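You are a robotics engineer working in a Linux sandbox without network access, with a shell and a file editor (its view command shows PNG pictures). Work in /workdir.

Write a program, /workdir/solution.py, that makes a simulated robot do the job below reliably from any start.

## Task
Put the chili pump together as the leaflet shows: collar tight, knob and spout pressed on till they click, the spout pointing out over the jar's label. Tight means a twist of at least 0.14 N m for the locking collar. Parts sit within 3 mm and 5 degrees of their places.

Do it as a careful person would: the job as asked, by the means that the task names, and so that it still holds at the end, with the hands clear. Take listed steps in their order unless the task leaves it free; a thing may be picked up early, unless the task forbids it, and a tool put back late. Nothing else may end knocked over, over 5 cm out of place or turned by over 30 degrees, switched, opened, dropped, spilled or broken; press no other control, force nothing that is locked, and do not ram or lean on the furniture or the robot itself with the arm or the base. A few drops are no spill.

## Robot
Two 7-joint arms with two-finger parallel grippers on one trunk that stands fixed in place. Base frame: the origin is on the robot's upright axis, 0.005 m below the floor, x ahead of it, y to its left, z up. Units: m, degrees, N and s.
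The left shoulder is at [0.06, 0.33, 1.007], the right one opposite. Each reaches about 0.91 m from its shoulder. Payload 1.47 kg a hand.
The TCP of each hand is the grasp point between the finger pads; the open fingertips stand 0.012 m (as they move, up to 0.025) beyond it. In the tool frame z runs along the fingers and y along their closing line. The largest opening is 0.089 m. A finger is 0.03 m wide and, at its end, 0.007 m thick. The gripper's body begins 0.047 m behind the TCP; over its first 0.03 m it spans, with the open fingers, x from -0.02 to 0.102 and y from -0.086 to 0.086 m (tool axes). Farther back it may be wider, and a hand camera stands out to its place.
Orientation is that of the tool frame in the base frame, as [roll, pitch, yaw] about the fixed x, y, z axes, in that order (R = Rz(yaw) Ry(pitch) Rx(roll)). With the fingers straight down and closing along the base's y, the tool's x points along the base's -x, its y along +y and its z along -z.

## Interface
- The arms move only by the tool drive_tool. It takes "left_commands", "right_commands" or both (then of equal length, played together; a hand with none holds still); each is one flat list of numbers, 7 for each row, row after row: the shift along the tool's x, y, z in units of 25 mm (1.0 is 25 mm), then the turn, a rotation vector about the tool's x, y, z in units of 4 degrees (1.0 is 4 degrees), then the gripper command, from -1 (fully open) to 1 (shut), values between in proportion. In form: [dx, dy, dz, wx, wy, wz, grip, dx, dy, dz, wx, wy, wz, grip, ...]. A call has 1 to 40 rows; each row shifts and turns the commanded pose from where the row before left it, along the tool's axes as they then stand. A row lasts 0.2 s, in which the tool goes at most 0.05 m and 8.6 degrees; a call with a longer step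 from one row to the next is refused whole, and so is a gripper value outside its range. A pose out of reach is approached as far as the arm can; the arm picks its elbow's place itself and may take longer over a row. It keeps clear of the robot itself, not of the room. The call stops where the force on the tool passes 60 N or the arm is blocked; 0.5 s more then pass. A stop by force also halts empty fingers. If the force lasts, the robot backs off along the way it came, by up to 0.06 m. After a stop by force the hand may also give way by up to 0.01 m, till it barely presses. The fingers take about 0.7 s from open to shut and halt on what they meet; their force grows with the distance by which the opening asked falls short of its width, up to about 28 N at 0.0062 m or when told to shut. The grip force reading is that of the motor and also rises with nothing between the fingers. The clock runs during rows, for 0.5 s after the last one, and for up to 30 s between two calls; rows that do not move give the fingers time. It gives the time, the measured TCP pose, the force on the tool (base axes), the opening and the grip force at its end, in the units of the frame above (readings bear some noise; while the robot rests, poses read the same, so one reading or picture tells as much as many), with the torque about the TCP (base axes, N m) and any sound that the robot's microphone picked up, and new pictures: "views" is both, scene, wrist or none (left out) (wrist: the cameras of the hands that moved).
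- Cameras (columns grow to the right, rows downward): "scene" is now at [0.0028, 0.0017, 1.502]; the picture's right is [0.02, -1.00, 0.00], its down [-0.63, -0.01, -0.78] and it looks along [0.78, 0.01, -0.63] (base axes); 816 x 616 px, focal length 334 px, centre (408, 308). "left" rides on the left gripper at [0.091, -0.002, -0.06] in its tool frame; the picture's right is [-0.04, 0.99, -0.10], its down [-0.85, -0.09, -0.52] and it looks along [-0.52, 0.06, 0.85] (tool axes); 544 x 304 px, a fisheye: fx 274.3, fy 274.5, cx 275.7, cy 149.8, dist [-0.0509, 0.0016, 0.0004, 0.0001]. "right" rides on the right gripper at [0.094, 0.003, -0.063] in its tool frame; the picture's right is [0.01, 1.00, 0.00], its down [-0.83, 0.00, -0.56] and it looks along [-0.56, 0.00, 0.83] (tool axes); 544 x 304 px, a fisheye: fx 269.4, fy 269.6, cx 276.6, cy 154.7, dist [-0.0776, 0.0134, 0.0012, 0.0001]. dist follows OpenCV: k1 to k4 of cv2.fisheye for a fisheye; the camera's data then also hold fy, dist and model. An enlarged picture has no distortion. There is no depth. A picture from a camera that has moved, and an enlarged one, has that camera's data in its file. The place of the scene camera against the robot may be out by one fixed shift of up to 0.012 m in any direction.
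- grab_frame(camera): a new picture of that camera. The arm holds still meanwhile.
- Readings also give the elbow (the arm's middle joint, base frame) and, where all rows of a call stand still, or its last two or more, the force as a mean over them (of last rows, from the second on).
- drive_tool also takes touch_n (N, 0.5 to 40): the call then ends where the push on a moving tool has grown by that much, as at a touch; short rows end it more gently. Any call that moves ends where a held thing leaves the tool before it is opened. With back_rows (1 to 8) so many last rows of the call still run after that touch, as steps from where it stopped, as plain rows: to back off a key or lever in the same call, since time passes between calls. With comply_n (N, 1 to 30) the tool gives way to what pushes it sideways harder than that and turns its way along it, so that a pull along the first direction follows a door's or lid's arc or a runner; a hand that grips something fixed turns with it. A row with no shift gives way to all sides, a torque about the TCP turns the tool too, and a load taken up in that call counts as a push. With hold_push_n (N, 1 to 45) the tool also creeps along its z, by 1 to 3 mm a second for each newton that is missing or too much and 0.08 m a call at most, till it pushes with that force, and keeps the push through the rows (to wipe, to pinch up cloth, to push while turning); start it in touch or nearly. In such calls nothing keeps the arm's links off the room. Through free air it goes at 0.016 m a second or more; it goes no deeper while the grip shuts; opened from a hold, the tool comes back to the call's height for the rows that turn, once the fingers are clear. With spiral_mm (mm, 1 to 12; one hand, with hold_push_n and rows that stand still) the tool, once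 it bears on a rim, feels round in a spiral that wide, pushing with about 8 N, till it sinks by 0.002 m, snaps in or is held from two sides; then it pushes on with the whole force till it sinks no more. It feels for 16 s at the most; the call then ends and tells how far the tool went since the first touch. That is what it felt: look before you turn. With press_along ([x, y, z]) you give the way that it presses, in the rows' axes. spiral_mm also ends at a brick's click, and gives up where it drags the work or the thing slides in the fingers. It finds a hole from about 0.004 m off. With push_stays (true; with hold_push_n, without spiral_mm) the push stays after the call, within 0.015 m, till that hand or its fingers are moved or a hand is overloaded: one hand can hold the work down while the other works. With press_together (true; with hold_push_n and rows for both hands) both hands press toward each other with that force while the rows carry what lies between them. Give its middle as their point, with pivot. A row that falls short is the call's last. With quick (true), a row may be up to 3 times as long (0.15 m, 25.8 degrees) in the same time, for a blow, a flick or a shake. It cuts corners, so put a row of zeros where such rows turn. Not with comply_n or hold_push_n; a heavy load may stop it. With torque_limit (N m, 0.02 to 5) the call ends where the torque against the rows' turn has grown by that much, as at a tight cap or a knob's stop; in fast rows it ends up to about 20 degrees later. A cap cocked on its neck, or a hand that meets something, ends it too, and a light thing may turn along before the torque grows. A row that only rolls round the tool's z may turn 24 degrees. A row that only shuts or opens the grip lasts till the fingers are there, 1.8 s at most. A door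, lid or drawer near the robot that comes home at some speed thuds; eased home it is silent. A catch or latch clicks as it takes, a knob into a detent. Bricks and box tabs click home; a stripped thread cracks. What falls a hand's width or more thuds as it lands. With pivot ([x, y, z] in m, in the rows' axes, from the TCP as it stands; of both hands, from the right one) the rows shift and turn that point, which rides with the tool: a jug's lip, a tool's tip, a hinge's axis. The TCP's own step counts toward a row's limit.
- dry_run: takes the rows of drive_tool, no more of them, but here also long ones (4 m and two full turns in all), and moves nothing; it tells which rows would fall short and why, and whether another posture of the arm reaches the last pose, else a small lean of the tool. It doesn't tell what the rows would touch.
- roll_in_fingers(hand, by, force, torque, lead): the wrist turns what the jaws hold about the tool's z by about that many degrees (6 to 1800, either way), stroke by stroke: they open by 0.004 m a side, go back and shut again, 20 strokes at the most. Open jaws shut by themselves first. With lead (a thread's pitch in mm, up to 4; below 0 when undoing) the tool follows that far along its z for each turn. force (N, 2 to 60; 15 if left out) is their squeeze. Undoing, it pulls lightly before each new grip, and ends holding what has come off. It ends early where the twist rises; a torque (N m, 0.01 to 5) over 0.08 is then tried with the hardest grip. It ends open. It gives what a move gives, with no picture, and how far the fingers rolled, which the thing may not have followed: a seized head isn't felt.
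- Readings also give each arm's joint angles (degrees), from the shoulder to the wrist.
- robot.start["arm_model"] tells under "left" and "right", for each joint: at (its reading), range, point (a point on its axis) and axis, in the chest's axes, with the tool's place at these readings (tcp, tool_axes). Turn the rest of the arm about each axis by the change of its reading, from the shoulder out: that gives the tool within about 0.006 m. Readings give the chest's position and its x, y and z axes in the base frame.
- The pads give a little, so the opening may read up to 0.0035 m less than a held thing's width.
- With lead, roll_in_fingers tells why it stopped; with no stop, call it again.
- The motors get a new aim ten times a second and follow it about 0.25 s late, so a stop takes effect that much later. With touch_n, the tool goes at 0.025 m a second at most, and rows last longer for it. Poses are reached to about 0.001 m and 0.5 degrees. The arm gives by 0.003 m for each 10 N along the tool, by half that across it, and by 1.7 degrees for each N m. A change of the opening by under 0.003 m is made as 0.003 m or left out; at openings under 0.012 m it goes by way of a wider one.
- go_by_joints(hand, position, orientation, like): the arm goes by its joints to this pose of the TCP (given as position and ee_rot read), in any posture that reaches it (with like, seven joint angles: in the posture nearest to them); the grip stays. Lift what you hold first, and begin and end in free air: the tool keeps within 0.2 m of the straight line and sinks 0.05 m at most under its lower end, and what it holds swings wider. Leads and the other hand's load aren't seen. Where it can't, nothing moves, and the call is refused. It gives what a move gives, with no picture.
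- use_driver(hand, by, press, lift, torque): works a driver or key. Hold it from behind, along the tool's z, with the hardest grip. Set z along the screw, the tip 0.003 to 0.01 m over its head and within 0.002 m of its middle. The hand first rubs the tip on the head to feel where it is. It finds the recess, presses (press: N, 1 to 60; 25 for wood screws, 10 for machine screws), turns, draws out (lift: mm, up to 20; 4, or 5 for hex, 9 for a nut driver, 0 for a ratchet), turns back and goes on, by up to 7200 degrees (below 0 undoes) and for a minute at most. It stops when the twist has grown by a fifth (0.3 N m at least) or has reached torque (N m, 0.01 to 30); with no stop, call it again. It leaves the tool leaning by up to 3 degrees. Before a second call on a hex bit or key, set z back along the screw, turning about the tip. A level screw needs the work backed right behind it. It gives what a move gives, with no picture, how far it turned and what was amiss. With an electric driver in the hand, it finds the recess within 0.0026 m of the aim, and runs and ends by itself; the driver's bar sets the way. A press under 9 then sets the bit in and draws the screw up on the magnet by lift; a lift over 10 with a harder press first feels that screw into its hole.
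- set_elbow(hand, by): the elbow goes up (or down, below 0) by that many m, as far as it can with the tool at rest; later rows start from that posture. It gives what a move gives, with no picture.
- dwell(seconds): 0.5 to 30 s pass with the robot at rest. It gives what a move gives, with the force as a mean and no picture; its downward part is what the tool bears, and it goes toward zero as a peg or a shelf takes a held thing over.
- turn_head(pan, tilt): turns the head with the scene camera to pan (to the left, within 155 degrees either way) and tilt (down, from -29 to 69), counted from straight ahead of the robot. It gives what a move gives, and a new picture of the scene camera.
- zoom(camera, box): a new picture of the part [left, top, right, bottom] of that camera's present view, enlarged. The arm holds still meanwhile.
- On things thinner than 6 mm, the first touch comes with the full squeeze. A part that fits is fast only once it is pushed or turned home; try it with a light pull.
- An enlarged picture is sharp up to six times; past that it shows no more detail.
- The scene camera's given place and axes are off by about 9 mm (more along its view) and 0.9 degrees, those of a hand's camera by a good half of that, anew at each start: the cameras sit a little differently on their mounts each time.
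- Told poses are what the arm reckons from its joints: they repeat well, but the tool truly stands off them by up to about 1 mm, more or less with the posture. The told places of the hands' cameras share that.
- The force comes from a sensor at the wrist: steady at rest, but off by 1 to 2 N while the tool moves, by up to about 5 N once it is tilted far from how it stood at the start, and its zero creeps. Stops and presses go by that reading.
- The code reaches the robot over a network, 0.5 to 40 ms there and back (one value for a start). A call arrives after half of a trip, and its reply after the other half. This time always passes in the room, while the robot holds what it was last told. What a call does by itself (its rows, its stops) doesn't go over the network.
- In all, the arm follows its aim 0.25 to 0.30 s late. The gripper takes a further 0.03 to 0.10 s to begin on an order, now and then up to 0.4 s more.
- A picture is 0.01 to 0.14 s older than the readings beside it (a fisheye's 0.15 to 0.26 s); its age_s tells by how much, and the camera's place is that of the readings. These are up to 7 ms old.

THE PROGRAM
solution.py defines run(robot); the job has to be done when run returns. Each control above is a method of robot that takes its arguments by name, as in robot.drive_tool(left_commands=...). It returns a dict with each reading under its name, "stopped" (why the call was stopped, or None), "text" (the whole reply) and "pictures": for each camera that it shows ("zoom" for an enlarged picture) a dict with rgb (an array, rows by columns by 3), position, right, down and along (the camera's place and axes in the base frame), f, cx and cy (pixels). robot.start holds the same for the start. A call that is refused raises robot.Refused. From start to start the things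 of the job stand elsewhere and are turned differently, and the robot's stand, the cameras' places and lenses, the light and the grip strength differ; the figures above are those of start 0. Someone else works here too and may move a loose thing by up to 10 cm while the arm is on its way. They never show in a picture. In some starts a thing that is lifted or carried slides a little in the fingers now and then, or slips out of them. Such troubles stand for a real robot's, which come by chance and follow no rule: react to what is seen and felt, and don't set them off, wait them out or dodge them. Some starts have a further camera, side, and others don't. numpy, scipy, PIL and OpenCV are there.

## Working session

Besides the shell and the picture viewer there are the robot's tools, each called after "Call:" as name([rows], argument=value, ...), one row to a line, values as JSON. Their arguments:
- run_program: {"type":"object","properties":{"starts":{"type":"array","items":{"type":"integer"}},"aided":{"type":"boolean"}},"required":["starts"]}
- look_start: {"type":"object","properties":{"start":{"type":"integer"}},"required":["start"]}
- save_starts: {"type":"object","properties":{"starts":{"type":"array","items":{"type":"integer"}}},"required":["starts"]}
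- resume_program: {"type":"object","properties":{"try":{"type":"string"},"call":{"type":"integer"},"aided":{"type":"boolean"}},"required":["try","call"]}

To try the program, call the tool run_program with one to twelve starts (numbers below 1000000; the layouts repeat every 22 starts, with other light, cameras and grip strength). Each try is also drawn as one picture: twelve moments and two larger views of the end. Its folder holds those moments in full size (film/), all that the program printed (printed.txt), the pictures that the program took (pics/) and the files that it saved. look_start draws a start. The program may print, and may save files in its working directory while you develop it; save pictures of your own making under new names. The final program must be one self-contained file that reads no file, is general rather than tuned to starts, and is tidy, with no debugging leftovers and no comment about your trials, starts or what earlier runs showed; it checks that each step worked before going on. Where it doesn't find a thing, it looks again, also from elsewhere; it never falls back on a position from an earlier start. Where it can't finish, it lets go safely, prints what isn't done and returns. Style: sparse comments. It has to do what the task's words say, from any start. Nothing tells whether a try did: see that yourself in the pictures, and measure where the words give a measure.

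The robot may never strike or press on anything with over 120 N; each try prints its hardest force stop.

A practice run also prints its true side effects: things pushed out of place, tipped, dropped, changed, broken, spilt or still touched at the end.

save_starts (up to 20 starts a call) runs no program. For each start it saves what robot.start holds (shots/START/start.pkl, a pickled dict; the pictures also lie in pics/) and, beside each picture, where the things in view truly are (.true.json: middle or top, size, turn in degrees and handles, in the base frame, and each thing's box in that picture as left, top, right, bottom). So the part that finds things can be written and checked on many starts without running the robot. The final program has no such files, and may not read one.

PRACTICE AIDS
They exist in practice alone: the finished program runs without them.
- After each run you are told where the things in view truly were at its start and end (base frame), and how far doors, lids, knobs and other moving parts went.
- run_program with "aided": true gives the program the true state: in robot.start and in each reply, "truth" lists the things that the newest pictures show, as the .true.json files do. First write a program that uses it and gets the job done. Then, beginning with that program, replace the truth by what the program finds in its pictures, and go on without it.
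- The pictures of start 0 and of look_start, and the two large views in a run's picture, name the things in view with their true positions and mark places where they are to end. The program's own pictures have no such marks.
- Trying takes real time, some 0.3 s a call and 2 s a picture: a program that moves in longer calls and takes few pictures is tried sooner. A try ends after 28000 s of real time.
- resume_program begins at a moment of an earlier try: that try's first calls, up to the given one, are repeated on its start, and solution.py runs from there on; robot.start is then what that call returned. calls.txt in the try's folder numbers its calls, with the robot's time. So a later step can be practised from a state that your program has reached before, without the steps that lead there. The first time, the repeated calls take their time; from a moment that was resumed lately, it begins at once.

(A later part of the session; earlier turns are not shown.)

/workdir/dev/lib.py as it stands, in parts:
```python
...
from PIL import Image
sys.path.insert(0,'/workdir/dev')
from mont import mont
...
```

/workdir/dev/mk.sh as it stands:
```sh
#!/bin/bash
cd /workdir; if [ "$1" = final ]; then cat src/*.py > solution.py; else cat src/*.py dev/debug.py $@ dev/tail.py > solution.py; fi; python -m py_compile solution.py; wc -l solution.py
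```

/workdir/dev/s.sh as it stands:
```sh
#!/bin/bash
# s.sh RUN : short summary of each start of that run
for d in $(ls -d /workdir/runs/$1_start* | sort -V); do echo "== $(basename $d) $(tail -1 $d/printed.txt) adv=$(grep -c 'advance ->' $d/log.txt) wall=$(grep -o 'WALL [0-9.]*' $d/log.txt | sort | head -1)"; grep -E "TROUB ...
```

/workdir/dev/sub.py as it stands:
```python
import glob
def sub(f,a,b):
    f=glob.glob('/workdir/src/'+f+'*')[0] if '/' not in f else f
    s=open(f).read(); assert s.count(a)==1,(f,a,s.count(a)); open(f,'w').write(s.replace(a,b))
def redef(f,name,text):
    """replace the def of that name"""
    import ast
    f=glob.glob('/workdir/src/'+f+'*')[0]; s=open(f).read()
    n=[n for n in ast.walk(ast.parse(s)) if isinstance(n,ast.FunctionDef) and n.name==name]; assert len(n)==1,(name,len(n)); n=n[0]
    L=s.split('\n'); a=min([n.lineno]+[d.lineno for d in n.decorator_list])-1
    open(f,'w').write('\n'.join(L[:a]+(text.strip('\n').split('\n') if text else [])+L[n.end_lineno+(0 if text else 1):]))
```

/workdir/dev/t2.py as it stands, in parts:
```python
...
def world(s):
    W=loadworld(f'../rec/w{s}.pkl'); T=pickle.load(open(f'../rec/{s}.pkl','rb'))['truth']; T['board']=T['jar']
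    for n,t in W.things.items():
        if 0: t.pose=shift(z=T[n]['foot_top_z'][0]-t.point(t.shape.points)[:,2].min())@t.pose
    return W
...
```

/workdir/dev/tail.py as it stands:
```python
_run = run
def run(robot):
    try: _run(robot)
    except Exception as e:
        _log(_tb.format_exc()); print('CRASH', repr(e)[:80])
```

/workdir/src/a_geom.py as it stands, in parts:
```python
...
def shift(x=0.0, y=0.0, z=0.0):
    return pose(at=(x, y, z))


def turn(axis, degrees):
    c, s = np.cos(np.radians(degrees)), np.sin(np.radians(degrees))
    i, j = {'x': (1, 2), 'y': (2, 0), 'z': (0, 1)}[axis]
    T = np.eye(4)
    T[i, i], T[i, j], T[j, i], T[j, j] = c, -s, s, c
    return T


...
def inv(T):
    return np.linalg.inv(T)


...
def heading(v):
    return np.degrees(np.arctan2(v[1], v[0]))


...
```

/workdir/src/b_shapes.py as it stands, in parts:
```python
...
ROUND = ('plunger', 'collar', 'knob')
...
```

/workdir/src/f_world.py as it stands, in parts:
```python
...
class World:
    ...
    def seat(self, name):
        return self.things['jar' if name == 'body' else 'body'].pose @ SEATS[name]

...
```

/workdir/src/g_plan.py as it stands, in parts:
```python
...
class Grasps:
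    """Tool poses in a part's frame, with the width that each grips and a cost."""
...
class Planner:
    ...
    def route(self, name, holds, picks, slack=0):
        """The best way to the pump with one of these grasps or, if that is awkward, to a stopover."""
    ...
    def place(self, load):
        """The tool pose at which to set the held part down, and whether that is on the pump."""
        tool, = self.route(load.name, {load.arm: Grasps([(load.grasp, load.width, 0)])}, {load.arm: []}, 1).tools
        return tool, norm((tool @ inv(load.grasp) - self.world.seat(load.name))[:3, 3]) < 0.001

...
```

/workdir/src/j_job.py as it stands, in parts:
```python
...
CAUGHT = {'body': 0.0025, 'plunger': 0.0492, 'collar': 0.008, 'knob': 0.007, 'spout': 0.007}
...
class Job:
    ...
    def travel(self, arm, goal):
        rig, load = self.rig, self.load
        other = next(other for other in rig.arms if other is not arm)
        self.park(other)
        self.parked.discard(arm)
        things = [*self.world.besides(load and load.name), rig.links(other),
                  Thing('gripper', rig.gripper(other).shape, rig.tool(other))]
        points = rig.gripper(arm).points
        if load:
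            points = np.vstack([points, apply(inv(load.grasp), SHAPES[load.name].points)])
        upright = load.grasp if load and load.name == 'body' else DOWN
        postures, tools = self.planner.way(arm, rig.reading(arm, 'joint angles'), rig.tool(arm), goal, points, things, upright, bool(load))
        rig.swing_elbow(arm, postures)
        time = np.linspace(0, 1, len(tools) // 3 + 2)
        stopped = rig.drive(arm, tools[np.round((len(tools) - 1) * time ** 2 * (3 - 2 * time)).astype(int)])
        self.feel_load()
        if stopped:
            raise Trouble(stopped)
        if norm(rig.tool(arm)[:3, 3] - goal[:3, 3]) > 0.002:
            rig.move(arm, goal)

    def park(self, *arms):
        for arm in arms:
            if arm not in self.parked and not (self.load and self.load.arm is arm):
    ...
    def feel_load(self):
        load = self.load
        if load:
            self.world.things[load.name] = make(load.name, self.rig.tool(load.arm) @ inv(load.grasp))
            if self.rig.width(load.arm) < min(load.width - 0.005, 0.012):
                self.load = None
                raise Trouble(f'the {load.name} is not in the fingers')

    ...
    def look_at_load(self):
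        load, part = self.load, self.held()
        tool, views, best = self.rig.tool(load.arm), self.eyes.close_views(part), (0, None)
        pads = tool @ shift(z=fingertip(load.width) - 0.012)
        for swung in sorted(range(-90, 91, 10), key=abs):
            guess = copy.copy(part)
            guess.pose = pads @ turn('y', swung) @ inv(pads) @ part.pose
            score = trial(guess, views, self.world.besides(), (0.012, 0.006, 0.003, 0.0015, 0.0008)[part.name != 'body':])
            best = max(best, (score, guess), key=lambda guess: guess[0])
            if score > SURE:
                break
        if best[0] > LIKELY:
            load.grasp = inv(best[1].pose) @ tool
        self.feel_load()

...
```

```bash
cd /workdir; awk '/advance body/{s=1} /TROUBLE/{exit} s' runs/034_start4/log.txt | cut -c1-200 | sed -E 's/ +/ /g; s/stopped in row//' | tail -n +4 | head -52
```

```text
 71.3 pick w012
 71.3 pick -> ('left', np.float64(1.96), '[ 0.7054 -0.079 0.8976] lean 140.0@26 x@25.5', '[0.699 0.1312 0.9041] lean 140.0@-43 x@-43.3') 2.2s
 85.3 . l 2 [0.3398, 0.3299, 1.1466] [177.9, 24.8, 132.8] F [0.2, 0.6, 0.0] Mz -0.04 w 0.0441
 85.3 travel left [ 0.6706 -0.0956 0.9436] lean 140.0@26 x@25.5
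 86.5 . l 0 ('LIKE', array([-30., -50., 6., 132., 27., 88., 109.]), [-29.7, -50.1, 5.7, 132.1, 27.3, 88.0, 109.0]) [0.3397, 0.33, 1.1468] [178.0, 24.8, 132.8] F [0.1, 0.4, -0.1] Mz -0.04 w 0.0
 87.6 . l 0 ('LIKE', array([-15., -50., -2., 133., 20., 84., 117.]), [-14.9, -49.9, -1.7, 133.0, 19.8, 83.7, 117.3]) [0.3399, 0.3299, 1.1467] [177.9, 24.8, 132.8] F [0.0, 0.3, -0.1] Mz -0.02 w 
 88.6 . l 0 ('LIKE', array([ -1., -51., -9., 134., 12., 81., 126.]), [-3.3, -50.8, -7.6, 133.5, 13.4, 81.3, 124.1]) [0.3397, 0.3301, 1.147] [177.9, 24.8, 132.8] F [-0.1, 0.3, 0.1] Mz -0.02 w 0.
 97.2 . l 40 [0.6706, -0.0957, 0.9626] [-179.9, -40.1, 25.7] F [0.3, 0.6, 0.1] Mz -0.04 w 0.0441
 99.0 . l 6 [0.6709, -0.0956, 0.9435] [-179.9, -40.1, 25.8] F [0.3, 0.4, 0.2] Mz -0.02 w 0.0441
 99.0 check -> body 0.84 [ 0.6953 -0.0544 0.751 ] lean 0.0@20 x@-154.6 err [ 0.3 -0.4 -2. ] true yaw -155.0 tilt 0 d013 0.2s
 100.7 . l 4 [0.6825, -0.0876, 0.9243] [-179.9, -40.1, 25.3] F [0.3, 0.6, 0.0] Mz -0.05 w 0.0441
 103.8 . l 13 {'touch_n': 5} [0.7032, -0.0779, 0.8983] [179.6, -39.8, 25.7] F [0.3, 0.7, 0.2] Mz -0.05 w 0.0441
 105.0 . l 2 [0.7031, -0.0782, 0.8978] [179.6, -39.8, 25.6] F [0.4, 0.8, 1.0] Mz 0.03 w 0.0318
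 106.8 . l 6 [0.7026, -0.08, 0.9312] [-179.8, -39.9, 25.2] F [0.1, 0.7, -7.2] Mz -0.06 w 0.0318
 106.8 look_at_load -> 0.51 [ 0.6954 -0.0553 0.7854] lean 0.4@-103 x@-154.3 err [ 1.2 0.1 -1.6] true yaw -155.0 tilt 0 d014 0.2s
 106.8 place w014
 106.8 place -> ('[0.6989 0.1319 0.9035] lean 140.4@-44 x@-43.6', np.True_) 0.0s
 106.8 travel left [0.6989 0.1319 1.0285] lean 140.4@-44 x@-43.6
 108.8 . l 0 ('LIKE', array([ 38., 55., 9., 51., -49., 66., 85.]), [38.3, 54.7, 7.8, 51.3, -48.1, 65.4, 84.9]) [0.7026, -0.0805, 0.9306] [-179.9, -39.8, 25.3] F [0.4, 0.9, -7.2] Mz -0.07 w 0.
 115.8 . l 32 [0.6985, 0.1319, 1.0278] [179.5, -39.7, -43.3] F [0.1, 0.5, -7.0] Mz -0.05 w 0.0318
 115.8 align 
 117.1 . l 2 [0.6959, 0.1318, 1.0293] [-179.9, -39.7, -43.6] F [0.4, 0.3, -7.2] Mz -0.04 w 0.0318
 117.1 align -> [0.6959 0.1317 0.9036] lean 140.3@-44 x@-43.5 d015 0.4s
 123.9 . l 38 {'touch_n': 5} [0.6968, 0.1311, 0.9476] [179.9, -39.9, -43.9] F [0.3, 0.6, 0.3] Mz -0.06 w 0.0329  30 (left hand): TOUCH
 125.1 . l 11 {'touch_n': 5} [0.6969, 0.1317, 0.9473] [179.9, -40.0, -43.8] F [-0.2, 0.9, 0.7] Mz -0.03 w 0.0311  3 (left hand): TOUCH
 125.1 sink 
 126.3 . l 28 {'touch_n': 3.5} [0.6967, 0.1317, 0.9473] [179.9, -39.9, -43.8] F [0.6, 0.9, 0.4] Mz 0.07 w 0.0311  3 (left hand): TOUCH
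 127.5 . l 28 {'touch_n': 3.5} [0.6965, 0.1318, 0.9473] [179.9, -39.9, -43.8] F [-0.4, 1.3, 1.1] Mz -0.15 w 0.0311  3 (left hand): TOUCH
 144.7 . l 6 {'hold_push_n': 8, 'spiral_mm': 3} [0.6994, 0.1325, 0.9468] [179.7, -39.9, -43.3] F [3.2, 1.5, 7.3] Mz -0.35 w 0.0301 the left tool went since the first touch: [0.003, 0.0006, -0.0005]
 145.9 . l 28 {'touch_n': 3.5} [0.699, 0.1325, 0.9468] [179.8, -40.4, -43.5] F [0.4, 0.5, 0.8] Mz -0.07 w 0.0301  3 (left hand): TOUCH
 147.1 . l 28 {'touch_n': 3.5} [0.6991, 0.1325, 0.9468] [179.8, -40.4, -43.5] F [0.4, 0.4, 1.2] Mz 0.04 w 0.0301  3 (left hand): TOUCH
 164.3 . l 6 {'hold_push_n': 8, 'spiral_mm': 3} [0.7018, 0.1334, 0.9466] [179.9, -40.9, -42.9] F [2.8, 1.7, 7.0] Mz -0.17 w 0.029 the left tool went since the first touch: [0.0024, 0.0008, -0.0002]
 165.4 . l 28 {'touch_n': 3.5} [0.7016, 0.1332, 0.9466] [-180.0, -40.9, -43.0] F [0.7, -0.1, 0.6] Mz 0.05 w 0.029  3 (left hand): TOUCH
 166.6 . l 28 {'touch_n': 3.5} [0.7016, 0.1332, 0.9466] [-180.0, -40.9, -43.0] F [0.4, 0.1, 0.6] Mz -0.04 w 0.029  3 (left hand): TOUCH
 166.6 sink -> (False, np.float64(0.043)) 0.0s
 167.8 . l 6 {'touch_n': 5} [0.7016, 0.1331, 0.9467] [-180.0, -40.9, -43.1] F [1.1, 0.5, -1.8] Mz -0.07 w 0.029  3 (left hand): TOUCH
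 169.1 . l 5 {'touch_n': 5} [0.7018, 0.1328, 0.9469] [179.8, -40.9, -42.9] F [1.0, 0.1, -3.0] Mz -0.08 w 0.0287  3 (left hand): TOUCH
 169.1 check -> jar 0.72 [0.7211 0.1534 0.7414] lean 0.0@-93 x@136.2 err [ 4.1 0.4 -1.3] true yaw 136.0 tilt 0 d016 0.1s
 169.1 place w016
 169.1 place -> ('[0.7013 0.1382 0.9036] lean 140.5@-44 x@-43.7', np.True_) 0.0s
 169.1 travel left [0.7013 0.1382 1.0286] lean 140.5@-44 x@-43.7
 174.0 . l 8 [0.7015, 0.1385, 1.0284] [179.5, -39.4, -43.5] F [0.5, 0.0, -7.0] Mz -0.03 w 0.0287
 174.0 align 
 174.0 look_at_load -> 0.12 [0.7209 0.1539 0.8822] lean 0.2@-18 x@136.3 err [ 6.1 -5.2 41.2] true yaw 136.0 tilt 1 d017 1.7s
 177.3 . l 2 [0.7032, 0.1403, 1.0245] [-179.8, -39.9, -43.5] F [0.4, 0.4, -7.5] Mz -0.07 w 0.0287
 177.3 look_at_load -> 0.12 [0.7243 0.1559 0.8786] lean 0.6@-171 x@136.8 err [ 6.5 -6.2 41.6] true yaw 136.0 tilt 1 d018 1.7s
 180.4 . l 2 [0.7032, 0.1426, 1.0264] [-179.8, -39.5, -42.8] F [0.4, 0.4, -6.8] Mz -0.06 w 0.0287
 180.4 look_at_load -> 0.12 [0.7234 0.1592 0.8805] lean 0.5@-128 x@137.5 err [ 6. -5.4 41.5] true yaw 137.0 tilt 1 d019 1.6s
 183.4 . l 2 [0.7029, 0.1405, 1.026] [179.4, -39.9, -42.8] F [0.7, 0.3, -6.5] Mz -0.07 w 0.0287
 183.4 align -> False d020 5.6s
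 183.4 check -> jar 0.79 [0.7199 0.153 0.7414] lean 0.0@-21 x@136.3 err [ 2.9 -0. -1.4] true yaw 136.0 tilt 0 d021 0.1s
 183.4 place w021
```

```bash
cd /workdir/dev && cat > /tmp/e.py <<'E'
import sys; sys.path.insert(0,'/workdir/dev')
from sub import *
sub('j','''        for swung in sorted(range(-90, 91, 10), key=abs):
            guess = copy.copy(part)
            guess.pose = pads @ turn('y', swung) @ inv(pads) @ part.pose
''','''        swings = [pads @ turn('y', swung) @ inv(pads) for swung in sorted(range(-90, 91, 10), key=abs)]
        for change in swings + [shift(z=-slid) for slid in np.arange(0.008, 0.6 * part.shape.radius, 0.008)]:
            guess = copy.copy(part)
            guess.pose = change @ part.pose
''')
sub('j','''            self.feel_load()
            high = (rig.tool(arm) - home)[2, 3]
            if high < -0.006:
''','''            self.feel_load()
            if (rig.tool(arm) - home)[2, 3] > CAUGHT[name]:
                self.look_at_load()
                slid = (self.world.seat(name) @ self.load.grasp - home)[2, 3]
                home = shift(z=slid * (slid > 0.004)) @ home
            high = (rig.tool(arm) - home)[2, 3]
            if high < -0.006:
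''')
sub('g','''        tool, = self.route(load.name, {load.arm: Grasps([(load.grasp, load.width, 0)])}, {load.arm: []}, 1).tools
''','''        grasp = turn('z', -90 - heading(load.grasp[:3, 1])) @ load.grasp if load.name in ROUND else load.grasp
        tool, = self.route(load.name, {load.arm: Grasps([(grasp, load.width, 0)])}, {load.arm: []}, 1).tools
''')
E
python /tmp/e.py; ./mk.sh; P="knob collar" F=180 timeout 570 python t5.py 0 3 8 12
```

```text
2122 solution.py
 0 |co r60@-26 [ 0.64 -0.33] r40@-75 >50@86 l-165 |kn r60@112 [ 0.67 -0.36] r40@-75 >50@86 40s
 3 |co r50@-74 [ 0.63 -0.18] l20@-60 >70@55 l-165 |kn r60@-125 [ 0.63 -0.18] r30@-45 >60@115 44s
 8 |co l40@43 [0.57 0.18] TOP l33@-129 >60@122 l-165 |kn r60@-20 [ 0.72 -0.11] l40@-75 >50@122 35s
12 |co r50@-45 [ 0.67 -0.36] r40@-84 >50@3 l-165 |kn r50@-34 [ 0.67 -0.36] r40@-73 >50@3 40s
```

Call:
run_program(starts=[6,7,8,9,10,11,12,13,14,15,16,18], aided=true)

```text
start 6: the program ran to its end; ended at 645 s after 501 calls; force stops 0; side effects: none; picture: runs/036_start6/film.png
truly, at the start (base frame, m): pump jar middle [0.659, 0.2, 0.801], turned -153.0 degrees; pump body middle [0.646, -0.005, 0.829], turned 105.0 degrees; pump plunger middle [0.695, -0.071, 0.798], turned 125.0 degrees; locking collar middle [0.73, -0.124, 0.758], turned 29.0 degrees; plunger knob middle [0.523, -0.188, 0.75], turned 76.0 degrees; pump spout middle [0.649, -0.153, 0.757], turned -33.0 degrees; pump parts board middle [0.65, -0.05, 0.756], turned -91.0 degrees
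truly, at the end (base frame, m): pump jar middle [0.668, 0.195, 0.801], turned -153.0 degrees; pump body middle [0.668, 0.195, 0.836], turned -153.0 degrees; locking collar middle [0.68, 0.173, 0.913], turned 10.0 degrees; plunger knob middle [0.68, 0.173, 0.967], turned 103.0 degrees; pump spout middle [0.649, -0.153, 0.757], turned -33.0 degrees
Stopped: no hand can bring the spout to the pump.
Not done: spout.

start 7: the program ran to its end; ended at 773 s after 590 calls; force stops 0; side effects: none; picture: runs/036_start7/film.png
truly, at the start (base frame, m): pump jar middle [0.638, 0.122, 0.805], turned -135.0 degrees; pump body middle [0.616, -0.068, 0.833], turned 103.0 degrees; pump plunger middle [0.684, -0.142, 0.802], turned 7.0 degrees; locking collar middle [0.738, -0.136, 0.759], turned -7.0 degrees; plunger knob middle [0.601, -0.193, 0.764], turned -100.0 degrees; pump spout middle [0.731, -0.228, 0.754], turned -10.0 degrees; pump parts board middle [0.636, -0.129, 0.76], turned -81.0 degrees
truly, at the end (base frame, m): pump jar middle [0.619, 0.144, 0.805], turned -134.0 degrees; pump body middle [0.619, 0.145, 0.84], turned -134.0 degrees; locking collar middle [0.636, 0.127, 0.917], turned -5.0 degrees; plunger knob middle [0.637, 0.127, 0.971], turned -69.0 degrees; pump spout middle [0.601, -0.073, 0.761], turned 83.0 degrees; pump parts board middle [0.636, -0.129, 0.76], turned -81.0 degrees
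Stopped: there is no clear way.
Not done: spout.

start 8: the program ran to its end; ended at 502 s after 452 calls; force stops 0; side effects: none; picture: runs/036_start8/film.png
truly, at the start (base frame, m): pump jar middle [0.527, 0.41, 0.807], turned -163.0 degrees; pump body middle [0.571, 0.248, 0.836], turned -74.0 degrees; pump plunger middle [0.646, 0.158, 0.805], turned -151.0 degrees; locking collar middle [0.722, 0.125, 0.759], turned 45.0 degrees; plunger knob middle [0.626, 0.104, 0.766], turned -1.0 degrees; pump spout middle [0.694, 0.029, 0.753], turned 97.0 degrees; pump parts board middle [0.597, 0.166, 0.762], turned -76.0 degrees
truly, at the end (base frame, m): pump jar middle [0.527, 0.409, 0.807], turned -163.0 degrees; pump body middle [0.527, 0.409, 0.843], turned -163.0 degrees; pump plunger middle [0.535, 0.385, 0.924], turned -134.0 degrees; locking collar middle [0.535, 0.385, 0.919], turned 65.0 degrees; plunger knob middle [0.535, 0.385, 0.973], turned -29.0 degrees; pump spout middle [0.509, 0.471, 0.91], turned -163.0 degrees; pump parts board middle [0.597, 0.166, 0.762], turned -76.0 degrees; pump leaflet middle [0.753, 0.601, 0.877], turned -93.0 degrees
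Stopped: there is no clear way.
The pump is put together.

start 9: the program ran to its end; ended at 789 s after 632 calls; force stops 0; side effects: none; picture: runs/036_start9/film.png
truly, at the start (base frame, m): pump jar middle [0.727, 0.158, 0.797], turned -60.0 degrees; pump body middle [0.702, -0.05, 0.826], turned 84.0 degrees; pump plunger middle [0.746, -0.142, 0.795], turned 91.0 degrees; locking collar middle [0.657, -0.154, 0.754], turned -63.0 degrees; plunger knob middle [0.58, -0.232, 0.746], turned -54.0 degrees; pump spout middle [0.692, -0.305, 0.743], turned -154.0 degrees
truly, at the end (base frame, m): pump jar middle [0.733, 0.157, 0.797], turned -61.0 degrees; pump body middle [0.734, 0.157, 0.833], turned -61.0 degrees; pump plunger middle [0.755, 0.169, 0.914], turned 90.0 degrees; locking collar middle [0.756, 0.169, 0.909], turned -29.0 degrees; plunger knob middle [0.755, 0.169, 0.963], turned -56.0 degrees; pump spout middle [0.677, 0.125, 0.9], turned -61.0 degrees
The pump is put together.

start 10: the program ran to its end; ended at 856 s after 691 calls; force stops 0; side effects: none; picture: runs/036_start10/film.png
truly, at the start (base frame, m): pump jar middle [0.692, 0.164, 0.807], turned 66.0 degrees; pump body middle [0.714, -0.018, 0.835], turned -27.0 degrees; pump plunger middle [0.717, -0.138, 0.804], turned -107.0 degrees; locking collar middle [0.58, -0.029, 0.764], turned -4.0 degrees; plunger knob middle [0.616, -0.165, 0.766], turned -54.0 degrees; pump spout middle [0.709, -0.257, 0.759], turned -50.0 degrees
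truly, at the end (base frame, m): pump jar middle [0.715, 0.179, 0.807], turned 70.0 degrees; pump body middle [0.715, 0.18, 0.842], turned 70.0 degrees; pump plunger middle [0.691, 0.189, 0.923], turned -111.0 degrees; locking collar middle [0.691, 0.188, 0.919], turned -12.0 degrees; plunger knob middle [0.691, 0.189, 0.973], turned -14.0 degrees; pump spout middle [0.776, 0.158, 0.91], turned 71.0 degrees
The pump is put together.

start 11: the program ran to its end; ended at 686 s after 551 calls; force stops 0; side effects: none; picture: runs/036_start11/film.png
truly, at the start (base frame, m): pump jar middle [0.625, 0.007, 0.797], turned -54.0 degrees; pump body middle [0.573, -0.175, 0.825], turned 75.0 degrees; pump plunger middle [0.602, -0.278, 0.794], turned 100.0 degrees; locking collar middle [0.476, -0.275, 0.754], turned -22.0 degrees; plunger knob middle [0.473, -0.342, 0.756], turned 34.0 degrees; pump spout middle [0.664, -0.391, 0.743], turned 15.0 degrees; pump parts board middle [0.561, -0.249, 0.752], turned -101.0 degrees
truly, at the end (base frame, m): pump jar middle [0.627, 0.007, 0.797], turned -55.0 degrees; pump body middle [0.627, 0.006, 0.832], turned -55.0 degrees; pump plunger middle [0.648, 0.02, 0.913], turned 91.0 degrees; locking collar middle [0.648, 0.02, 0.909], turned -79.0 degrees; plunger knob middle [0.648, 0.02, 0.963], turned 10.0 degrees; pump spout middle [0.575, -0.032, 0.9], turned -54.0 degrees
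The pump is put together.

start 12: the program ran to its end; ended at 574 s after 493 calls; force stops 0; side effects: none; picture: runs/036_start12/film.png
truly, at the start (base frame, m): pump jar middle [0.653, 0.182, 0.808], turned -117.0 degrees; pump body middle [0.616, -0.024, 0.837], turned 81.0 degrees; pump plunger middle [0.671, -0.123, 0.806], turned 18.0 degrees; locking collar middle [0.59, -0.161, 0.765], turned -81.0 degrees; plunger knob middle [0.74, -0.09, 0.757], turned -1.0 degrees; pump spout middle [0.749, -0.233, 0.754], turned -7.0 degrees; pump parts board middle [0.627, -0.102, 0.763], turned -91.0 degrees
truly, at the end (base frame, m): pump jar middle [0.654, 0.182, 0.808], turned -117.0 degrees; pump body middle [0.654, 0.182, 0.844], turned -117.0 degrees; pump plunger middle [0.677, 0.171, 0.925], turned 37.0 degrees; locking collar middle [0.677, 0.171, 0.92], turned -41.0 degrees; plunger knob middle [0.677, 0.171, 0.974], turned 17.0 degrees; pump spout middle [0.595, 0.209, 0.911], turned -112.0 degrees
The pump is put together.

start 13: the program ran to its end; ended at 837 s after 626 calls; force stops 0; side effects: none; picture: runs/036_start13/film.png
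truly, at the start (base frame, m): pump jar middle [0.614, 0.053, 0.797], turned 127.0 degrees; pump body middle [0.605, -0.096, 0.825], turned -87.0 degrees; pump plunger middle [0.659, -0.197, 0.794], turned 169.0 degrees; locking collar middle [0.705, -0.225, 0.754], turned -155.0 degrees; plunger knob middle [0.602, -0.188, 0.756], turned -48.0 degrees; pump spout middle [0.58, -0.355, 0.743], turned 170.0 degrees; pump parts board middle [0.613, -0.18, 0.752], turned -86.0 degrees
truly, at the end (base frame, m): pump jar middle [0.612, 0.055, 0.797], turned 130.0 degrees; pump body middle [0.612, 0.055, 0.832], turned 129.0 degrees; pump plunger middle [0.592, 0.039, 0.913], turned -166.0 degrees; locking collar middle [0.592, 0.039, 0.909], turned -115.0 degrees; plunger knob middle [0.592, 0.039, 0.963], turned -51.0 degrees; pump spout middle [0.16, -0.118, 0.054], turned -97.0 degrees
Stopped: no hand can bring the spout to the pump.
Not done: spout.

start 14: the program ran to its end; ended at 608 s after 528 calls; force stops 0; side effects: none; picture: runs/036_start14/film.png
truly, at the start (base frame, m): pump jar middle [0.753, 0.192, 0.807], turned 151.0 degrees; pump body middle [0.66, 0.024, 0.836], turned 83.0 degrees; pump plunger middle [0.678, -0.087, 0.805], turned 138.0 degrees; locking collar middle [0.602, -0.075, 0.764], turned -16.0 degrees; plunger knob middle [0.582, -0.13, 0.766], turned 107.0 degrees; pump spout middle [0.658, -0.165, 0.763], turned 124.0 degrees
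truly, at the end (base frame, m): pump jar middle [0.753, 0.192, 0.807], turned 152.0 degrees; pump body middle [0.753, 0.192, 0.843], turned 152.0 degrees; pump plunger middle [0.742, 0.17, 0.924], turned 155.0 degrees; locking collar middle [0.742, 0.17, 0.919], turned 47.0 degrees; plunger knob middle [0.742, 0.17, 0.973], turned 139.0 degrees; pump spout middle [0.784, 0.249, 0.91], turned 152.0 degrees
The pump is put together.

start 15: the program ran to its end; ended at 868 s after 694 calls; force stops 0; side effects: none; picture: runs/036_start15/film.png
truly, at the start (base frame, m): pump jar middle [0.665, 0.035, 0.806], turned 82.0 degrees; pump body middle [0.707, -0.176, 0.835], turned 10.0 degrees; pump plunger middle [0.738, -0.28, 0.804], turned 124.0 degrees; locking collar middle [0.629, -0.287, 0.763], turned -87.0 degrees; plunger knob middle [0.628, -0.355, 0.765], turned 173.0 degrees; pump spout middle [0.773, -0.383, 0.757], turned -64.0 degrees; pump parts board middle [0.701, -0.249, 0.761], turned -106.0 degrees
truly, at the end (base frame, m): pump jar middle [0.679, 0.036, 0.806], turned 83.0 degrees; pump body middle [0.679, 0.035, 0.842], turned 83.0 degrees; pump plunger middle [0.655, 0.038, 0.923], turned 168.0 degrees; locking collar middle [0.654, 0.038, 0.918], turned -89.0 degrees; plunger knob middle [0.655, 0.038, 0.972], turned 157.0 degrees; pump spout middle [0.744, 0.026, 0.909], turned 81.0 degrees
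The pump is put together.

start 16: the program ran to its end; ended at 728 s after 558 calls; force stops 0; side effects: none; picture: runs/036_start16/film.png
truly, at the start (base frame, m): pump jar middle [0.658, 0.128, 0.804], turned 70.0 degrees; pump body middle [0.664, -0.09, 0.832], turned 108.0 degrees; pump plunger middle [0.755, -0.165, 0.801], turned 8.0 degrees; locking collar middle [0.64, -0.242, 0.761], turned -79.0 degrees; plunger knob middle [0.729, -0.212, 0.763], turned 64.0 degrees; pump spout middle [0.833, -0.252, 0.755], turned -28.0 degrees; pump parts board middle [0.706, -0.161, 0.759], turned -71.0 degrees
truly, at the end (base frame, m): pump jar middle [0.658, 0.127, 0.804], turned 70.0 degrees; pump body middle [0.658, 0.127, 0.839], turned 70.0 degrees; pump plunger middle [0.635, 0.136, 0.92], turned 34.0 degrees; locking collar middle [0.635, 0.136, 0.916], turned 12.0 degrees; plunger knob middle [0.635, 0.136, 0.97], turned 75.0 degrees; pump spout middle [0.719, 0.105, 0.907], turned 69.0 degrees
The pump is put together.

start 18: the program ran to its end; ended at 728 s after 549 calls; force stops 0; side effects: none; picture: runs/036_start18/film.png
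truly, at the start (base frame, m): pump jar middle [0.683, 0.198, 0.799], turned 87.0 degrees; pump body middle [0.695, 0.084, 0.816], turned -93.0 degrees; pump plunger middle [0.723, -0.132, 0.796], turned -21.0 degrees; locking collar middle [0.684, -0.205, 0.756], turned 107.0 degrees; plunger knob middle [0.594, -0.154, 0.758], turned 114.0 degrees; pump spout middle [0.801, -0.196, 0.745], turned 150.0 degrees
truly, at the end (base frame, m): pump jar middle [0.687, 0.195, 0.799], turned 87.0 degrees; pump body middle [0.688, 0.196, 0.834], turned 87.0 degrees; pump plunger middle [0.663, 0.197, 0.915], turned 22.0 degrees; locking collar middle [0.663, 0.197, 0.911], turned -177.0 degrees; plunger knob middle [0.663, 0.197, 0.965], turned 111.0 degrees; pump spout middle [0.753, 0.191, 0.902], turned 86.0 degrees
The pump is put together.
```

```bash
cd /workdir; dev/s.sh 036
```

```text
== 036_start6 Not done: spout. adv=10 wall=
 474.0 TROUBLE in pick no hand can bring the spout to the pump
 474.0 TROUBLE in pick no hand can bring the spout to the pump
== 036_start7 Not done: spout. adv=11 wall=
 659.4 TROUBLE in advance the hand fell short
 661.3 NOWAY w072
 661.3 TROUBLE in travel there is no clear way
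 675.4 NOWAY w074
 675.4 TROUBLE in travel there is no clear way
 678.7 NOWAY w076
 682.1 NOWAY w078
 685.8 NOWAY w080
== 036_start8 The pump is put together. adv=12 wall=
 501.1 NOWAY w063
 501.1 TROUBLE in travel there is no clear way
 501.1 NOWAY w063
 501.1 TROUBLE in travel there is no clear way
== 036_start9 The pump is put together. adv=16 wall=
== 036_start10 The pump is put together. adv=15 wall=WALL 0.087
 417.2 l heard: thud stopped in row 14 (left hand): the held thing left the tool
 417.2 TROUBLE in travel the knob is not in the fingers
 665.5 TROUBLE in travel the spout is not in the fingers
== 036_start11 The pump is put together. adv=14 wall=WALL 0.085
== 036_start12 The pump is put together. adv=13 wall=WALL 0.090
== 036_start13 Not done: spout. adv=11 wall=WALL 0.078
 111.2 TROUBLE in travel the body is not in the fingers
 487.9 r heard: thud stopped in row 10 (right hand): the held thing left the tool
 487.9 TROUBLE in travel the knob is not in the fingers
 691.5 l heard: thud, thud stopped in row 24 (left hand): the held thing left the tool
 691.5 TROUBLE in travel the spout is not in the fingers
 703.3 TROUBLE in pick no hand can bring the spout to the pump
 703.3 TROUBLE in pick no hand can bring the spout to the pump
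== 036_start14 The pump is put together. adv=13 wall=WALL 0.014
== 036_start15 The pump is put together. adv=18 wall=WALL 0.058
== 036_start16 The pump is put together. adv=14 wall=WALL 0.050
== 036_start18 The pump is put together. adv=14 wall=
```

```bash
cd /workdir; cat > dev/v.sh <<'E'
#!/bin/bash
# v.sh RUN START FROM TO : log lines between two robot times, shortened
awk -v a=$3 -v b=$4 '$1+0>=a && $1+0<=b' /workdir/runs/$1_start$2/log.txt | sed -E "s/ +/ /g; s/stopped in row//; s/\((left|right) hand\)//; s/np.float64//g; s/\('LIKE', array\(([^)]*)\), [^)]*\)/LIKE\1/; s/, /,/g; s/hold_push_n/hp/; s/'//g" | cut -c1-${5:-170}
E
chmod +x dev/v.sh; dev/v.sh 036 12 530 580 | tail -32
```

```text
 536.4 . r 40 [0.6195,0.1318,1.0064] [-175.3,61.4,-113.0] F [0.4,-0.3,-0.6] Mz 0.1 w 0.022
 539.6 . r 13 [0.6128,0.178,1.0221] [178.0,69.3,-119.4] F [0.3,-0.1,-0.4] Mz 0.09 w 0.022
 539.6 check -> body 0.87 [0.6531 0.1818 0.7648] lean 0.0@-1 x@-117.0 err [-0.9 -0.2 1.8] true yaw -117.0 tilt 0 d065 0.2s
 539.6 place w065
 539.6 place -> ([0.6118 0.1779 0.902 ] lean 110.8@63 x@-119.1,np.True_) 0.0s
 539.6 travel right [0.6118 0.1779 0.931 ] lean 110.8@63 x@-119.1
 543.7 . r 15 [0.6123,0.1779,0.9312] [178.8,69.0,-118.7] F [0.3,-0.1,-0.5] Mz 0.08 w 0.022
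 543.7 align 
 544.9 . r 2 [0.6113,0.1775,0.9282] [-179.9,69.2,-118.0] F [0.4,-0.2,-0.5] Mz 0.12 w 0.022
 544.9 align -> [0.6119 0.1774 0.8995] lean 111.2@62 x@-118.1 d066 0.3s
 544.9 sink 
 548.8 . r 20 {touch_n: 3.5} [0.611,0.1777,0.9004] [-179.4,68.8,-118.0] F [-0.8,1.0,0.2] Mz 0.09 w 0.022  16 : TOUCH
 550.0 . r 6 {touch_n: 3.5} [0.611,0.1778,0.9003] [-179.4,68.8,-118.0] F [-0.5,0.4,0.8] Mz 0.12 w 0.022  4 : TOUCH
 550.0 bear 
 552.6 . r 10 {hp: 13} [0.6112,0.1786,0.8993] [-179.2,69.9,-117.5] F [-5.0,-3.4,12.5] Mz 0.13 w 0.0217
 555.2 . r 10 {hp: 21} [0.6114,0.1786,0.8976] [-179.8,70.2,-118.3] F [-5.3,-4.0,20.2] Mz 0.17 w 0.0217 heard: snap
 556.9 . r 6 {hp: 1} [0.6115,0.1785,0.8984] [179.8,68.7,-118.8] F [-2.3,0.7,1.4] Mz 0.01 w 0.0217
 556.9 sink -> (True,(-0.0011)) 0.0s
 558.1 . r 2 [0.6125,0.1773,0.8977] [179.9,68.7,-118.7] F [0.8,-0.8,1.8] Mz 0.04 w 0.034
 560.1 . r 7 [0.5851,0.1282,0.9191] [179.9,68.7,-118.7] F [0.3,0.0,-0.2] Mz 0.08 w 0.034
 560.1 advance -> (spout,False,array([ 0.0011,-0.0012,0.2188,-0.1669])) 2.0s
 560.1 advance spout
 560.1 check -> body 0.89 [0.6553 0.1819 0.7624] lean 0.0@15 x@-116.9 err [ 1.3 -0.1 -0.6] true yaw -117.0 tilt 0 d067 0.2s
 560.1 check -> spout 0.79 [0.6223 0.1981 0.8796] lean 0.0@120 x@-112.0 err [-0.4 0.4 -0.8] true yaw -112.0 tilt 0 d068 0.2s
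 560.1 advance -> (spout,True,array([0.0006,0.0007,0.3916,4.8576])) 1.0s
 560.1 travel right [ 0.3402 -0.3301 1.1471] lean 150.0@51 x@-123.3
 569.8 . r 40 [0.3512,-0.3086,1.1434] [-177.0,31.6,-122.8] F [0.1,-0.2,-0.1] Mz 0.02 w 0.034
 571.6 . r 6 [0.3399,-0.3303,1.1483] [-176.8,29.9,-123.1] F [0.3,0.0,-0.2] Mz 0.02 w 0.034
 573.0 . r 2 [0.3399,-0.3303,1.1482] [-176.8,29.9,-123.1] F [0.2,-0.1,-0.1] Mz 0.01 w 0.0887
 573.0 check -> body 0.90 [0.6544 0.1822 0.7635] lean 0.0@33 x@-116.8 err [0.4 0.2 0.5] true yaw -117.0 tilt 0 d069 0.2s
```

```bash
cd /workdir; dev/v.sh 036 7 610 662 | tail -24; cd dev; python why.py 036_start7 072 | head -6;  python why.py 036_start8 063 | head -8
```

```text
 634.3 travel left [0.34 0.3299 1.147 ] lean 150.0@-48 x@120.5
 643.5 . l 40 [0.4923,0.1274,1.0937] [154.3,-4.7,4.7] F [-0.6,-0.1,-0.6] Mz 0.04 w 0.0339
 650.6 . l 33 [0.341,0.3297,1.1478] [174.4,29.4,120.5] F [-0.5,-0.2,-0.1] Mz 0.05 w 0.0339
 651.9 . l 2 [0.341,0.3297,1.1477] [174.4,29.4,120.5] F [-0.5,-0.3,-0.1] Mz 0.06 w 0.0883
 651.9 check -> spout 0.68 [ 0.6201 -0.1077 0.7663] lean 98.7@76 x@83.7 err [-2.3 1.9 0.1] true yaw 83.0 tilt 99 d070 0.1s
 658.6 . l 40 [0.5086,0.0974,0.9526] [-162.7,-3.2,-161.1] F [-0.8,0.1,-0.3] Mz 0.05 w 0.0883 left hand out of reach,approached as far as the arm can: row 30 (row 30: join
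 659.4 . l 11 [0.5084,0.0972,0.953] [-162.5,-3.4,-161.2] F [-0.9,-0.1,-0.1] Mz 0.05 w 0.0883 left hand out of reach,approached as far as the arm can: row 1 (row 1: joint 
 659.4 TROUBLE in advance the hand fell short
 659.4 let_go 
 659.4 advance spout
 659.4 check -> body 0.59 [0.614 0.1422 0.7669] lean 0.0@2 x@-135.8 err [-5. -2.8 7.9] true yaw -134.0 tilt 0 d071 0.2s
 659.4 check -> spout 0.71 [ 0.617 -0.1061 0.7695] lean 98.1@76 x@76.2 err [-5.8 3.4 4.2] true yaw 83.0 tilt 99 d072 0.1s
 659.4 pick w072
 659.4 pick -> (left,(5.0),[ 0.6223 -0.0845 0.7872] lean 151.9@-104 x@-103.7,[0.5748 0.153 0.9034] lean 110.0@44 x@-135.8) 0.2s
 661.3 . l 2 [0.5083,0.0972,0.9531] [-162.5,-3.4,-161.2] F [-1.0,-0.1,-0.2] Mz 0.06 w 0.0346
 661.3 travel left [ 0.629 -0.0571 0.8401] lean 151.9@-104 x@-103.7
 661.3 NOWAY w072
 661.3 TROUBLE in travel there is no clear way
 661.3 let_go 
 661.3 advance spout
 661.3 check -> body 0.68 [0.6135 0.1403 0.7686] lean 0.0@-11 x@-136.3 err [-5.5 -4.7 9.6] true yaw -134.0 tilt 0 d073 0.2s
 661.3 check -> spout 0.71 [ 0.617 -0.106 0.7694] lean 98.1@76 x@76.1 err [-5.9 3.5 4.1] true yaw 83.0 tilt 99 d074 0.1s
 661.3 pick w074
 661.3 pick -> (left,(5.23),[ 0.6185 -0.0999 0.7856] lean 171.9@-104 x@-103.8,[0.6662 0.3061 0.7788] lean 171.0@-75 x@-75.0) 10.7s
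none
angles [-92.2 -83.9  65.4 114.6  91.6 115.3 175.3] start [  0.66   20.128  50.307 150.797] goal [ 0.903 33.034 57.277 94.865] ends [0.035  0.0081]
up0.00 pull0.00 spin  57 n72 ........................ ........................ ......xxxxx.........xxxx st 0.66-0.931 tw 33 be 50-70 ro 151 c 0.008
up0.00 pull0.00 spin  57 n65 ........................ ........................ ....xxxxxxxxxx.....xxxxx st 0.66-0.920 tw 33 be 50-66 ro 151 c 0.008
up0.04 pull0.00 spin  57 n80 ........................ ........................ ....................xxxx st 0.66-0.931 tw 33 be 50-70 ro 151 c 0.008
up0.00 pull0.00 spin  57 n49 ........................ ........................ ....xxxxxxxxxxxxxxxxxxxx st 0.66-0.903 tw 33 be 50-57 ro 151 c -0.010
none
angles [-113.2  -88.    74.6  168.4  -45.8  -86.   -86.8] start [  0.387 150.526  13.755  -1.626] goal [   0.624    2.182   87.991 -152.259] ends [0.034 0.035]
up0.11 pull0.00 spin -43 n88 .........xxxxxxx........ ........................ ........................ st 0.34-0.624 tw 151 be 7-88 ro 180 c 0.034
up0.13 pull0.00 spin -43 n91 ..........xxxxxxx....... ........................ ........................ st 0.35-0.624 tw 151 be 7-88 ro 180 c 0.034
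up0.08 pull0.00 spin -43 n81 ....x...xxxxxxxx........ ........................ ........................ st 0.32-0.624 tw 151 be 7-88 ro 180 c 0.034
up0.11 pull0.00 spin -43 n95 .........xxxxxxx........ ........................ ........................ st 0.34-0.673 tw 151 be 7-93 ro 180 c 0.034
up0.11 pull0.00 spin -43 n88 ....xxxxxxxxxxx......... ........................ ........................ st 0.35-0.722 tw 151 be 8-102 ro 180 c 0.034
up0.13 pull0.00 spin -43 n98 .........xxxxxxx........ ........................ ........................ st 0.35-0.673 tw 151 be 7-93 ro 180 c 0.034
```

```bash
cd /workdir; dev/v.sh 036 7 470 659 215 | grep -vE 'touch_n|. [lr] [1-9] ' | tail -42; grep -h 'out of reach' runs/036*/log.txt | sed 's/.*out of reach//' | cut -c1-200
```

```text
 535.9 advance -> (knob,False,array([0.0012,0.0017,0.9158,0. ])) 1.2s
 535.9 advance knob
 535.9 check -> body 0.77 [0.6163 0.1476 0.7643] lean 0.0@29 x@-134.4 err [-2.7 2.6 5.3] true yaw -134.0 tilt 0 d058 0.2s
 535.9 check -> knob 0.63 [0.633 0.1292 0.9655] lean 0.0@98 x@-134.4 err [-4. 2.2 5.5] true yaw -69.0 tilt 0 d059 0.2s
 535.9 advance -> (knob,True,array([0.0004,0.0008,1.1033,0. ])) 0.8s
 535.9 advance spout
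 535.9 check -> body 0.76 [0.6163 0.1475 0.7644] lean 0.0@26 x@-134.5 err [-2.7 2.5 5.4] true yaw -134.0 tilt 0 d060 0.2s
 535.9 check -> spout 0.85 [ 0.694 -0.2419 0.7695] lean 108.3@-18 x@-10.1 err [-0.6 5.8 4.7] true yaw -10.0 tilt 108 d061 0.1s
 535.9 pick w061
 535.9 pick -> (right,(6.01),[ 0.7136 -0.2529 0.7834] lean 165.3@105 x@-20.0,[ 0.6315 -0.0921 0.7907] lean 165.2@160 x@72.4) 13.6s
 552.3 travel right [ 0.7174 -0.2677 0.8414] lean 165.3@105 x@-20.0
 552.3 travel left [0.34 0.3299 1.147 ] lean 150.0@-48 x@120.5
 560.9 . l 40 [0.3421,0.3266,1.1476] [173.4,28.6,119.0] F [-0.5,-0.4,0.0] Mz 0.04 w 0.0
 572.0 . r 39 [0.7175,-0.268,0.8415] [-168.0,8.5,-20.1] F [0.2,-0.6,-0.3] Mz 0.0 w 0.0336
 572.0 check -> board 0.69 [ 0.6341 -0.1266 0.7413] lean 0.0@-178 x@-81.1 err [-1.9 2.4 -1.7] true yaw -81.0 tilt 0 d062 0.2s
 572.0 check -> spout 0.75 [ 0.6931 -0.2451 0.7648] lean 108.8@-18 x@-11.0 err [-1.5 2.5 -0.2] true yaw -10.0 tilt 108 d063 0.2s
 579.8 look_at_load -> 0.56 [ 0.6937 -0.2443 0.8001] lean 109.8@-18 x@-13.3 err [-1. 2.3 -1.1] true yaw -11.0 tilt 109 d064 0.2s
 579.8 place w064
 579.8 place -> ([ 0.6302 -0.092 0.7861] lean 165.5@156 x@72.4,np.False_) 6.9s
 579.8 set_down 
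 579.8 travel right [ 0.6302 -0.092 0.8211] lean 165.5@156 x@72.4
 593.7 . r 31 [0.6296,-0.0921,0.8206] [-165.6,-1.6,72.4] F [0.3,-0.8,-0.5] Mz -0.03 w 0.0218
 593.7 look_at_load -> 0.57 [ 0.6199 -0.1086 0.8029] lean 98.0@75 x@80.7 err [-1.2 0.4 -0.8] true yaw 80.0 tilt 98 d065 0.2s
 601.6 advance -> (spout,False,array([ 0.2781,-0.1226,98.0305,-144.8862])) 21.8s
 601.6 advance spout
 601.6 check -> body 0.82 [0.6147 0.148 0.7614] lean 0.0@53 x@-134.3 err [-4.3 3. 2.4] true yaw -134.0 tilt 0 d066 0.1s
 601.6 check -> spout 0.92 [ 0.6209 -0.1092 0.7651] lean 98.7@75 x@84.7 err [-1.5 0.5 -1.2] true yaw 83.0 tilt 99 d067 0.1s
 601.6 pick w067
 601.6 pick -> (left,(3.36),[ 0.626 -0.0873 0.7825] lean 151.3@-102 x@-105.1,[0.5753 0.1577 0.8979] lean 110.0@46 x@-134.3) 0.2s
 603.4 travel left [ 0.6319 -0.0591 0.8352] lean 151.3@-102 x@-105.1
 603.4 travel right [ 0.34 -0.3301 1.147 ] lean 160.0@48 x@-121.2
 612.3 . r 40 [0.4331,-0.259,1.093] [-169.8,8.2,-61.6] F [0.6,-0.9,-0.3] Mz 0.03 w 0.0336
 617.0 . r 21 [0.3412,-0.329,1.1471] [-176.5,19.2,-121.0] F [0.3,-0.9,-0.3] Mz 0.05 w 0.0336
 627.2 . l 40 [0.5522,0.0457,1.0708] [160.9,-18.5,-40.4] F [-0.7,0.5,0.0] Mz 0.06 w 0.0339
 634.3 . l 33 [0.6318,-0.0588,0.8354] [-178.3,-28.7,-105.2] F [-0.9,0.1,-0.2] Mz 0.08 w 0.0339
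 634.3 check -> board 0.63 [ 0.6362 -0.1239 0.7454] lean 0.0@111 x@-81.2 err [0.2 5.1 2.4] true yaw -81.0 tilt 0 d068 0.1s
 634.3 check -> spout 0.48 [ 0.6213 -0.1081 0.7677] lean 105.0@74 x@98.0 err [-0.2 0.7 -4.5] true yaw 83.0 tilt 99 d069 0.1s
 634.3 travel left [0.34 0.3299 1.147 ] lean 150.0@-48 x@120.5
 643.5 . l 40 [0.4923,0.1274,1.0937] [154.3,-4.7,4.7] F [-0.6,-0.1,-0.6] Mz 0.04 w 0.0339
 650.6 . l 33 [0.341,0.3297,1.1478] [174.4,29.4,120.5] F [-0.5,-0.2,-0.1] Mz 0.05 w 0.0339
 651.9 check -> spout 0.68 [ 0.6201 -0.1077 0.7663] lean 98.7@76 x@83.7 err [-2.3 1.9 0.1] true yaw 83.0 tilt 99 d070 0.1s
 658.6 . l 40 [0.5086,0.0974,0.9526] [-162.7,-3.2,-161.1] F [-0.8,0.1,-0.3] Mz 0.05 w 0.0883 left hand out of reach,approached as far as the arm can: row 30 (row 30: joint 7 at its end (1 is at the shoulder); short 
, approached as far as the arm can: row 30 (row 30: joint 7 at its end (1 is at the shoulder); short by 0.01 m and 3.0 degrees)
, approached as far as the arm can: row 1 (row 1: joint 7 at its end (1 is at the shoulder); short by 0.012 m and 3.0 degrees)
```

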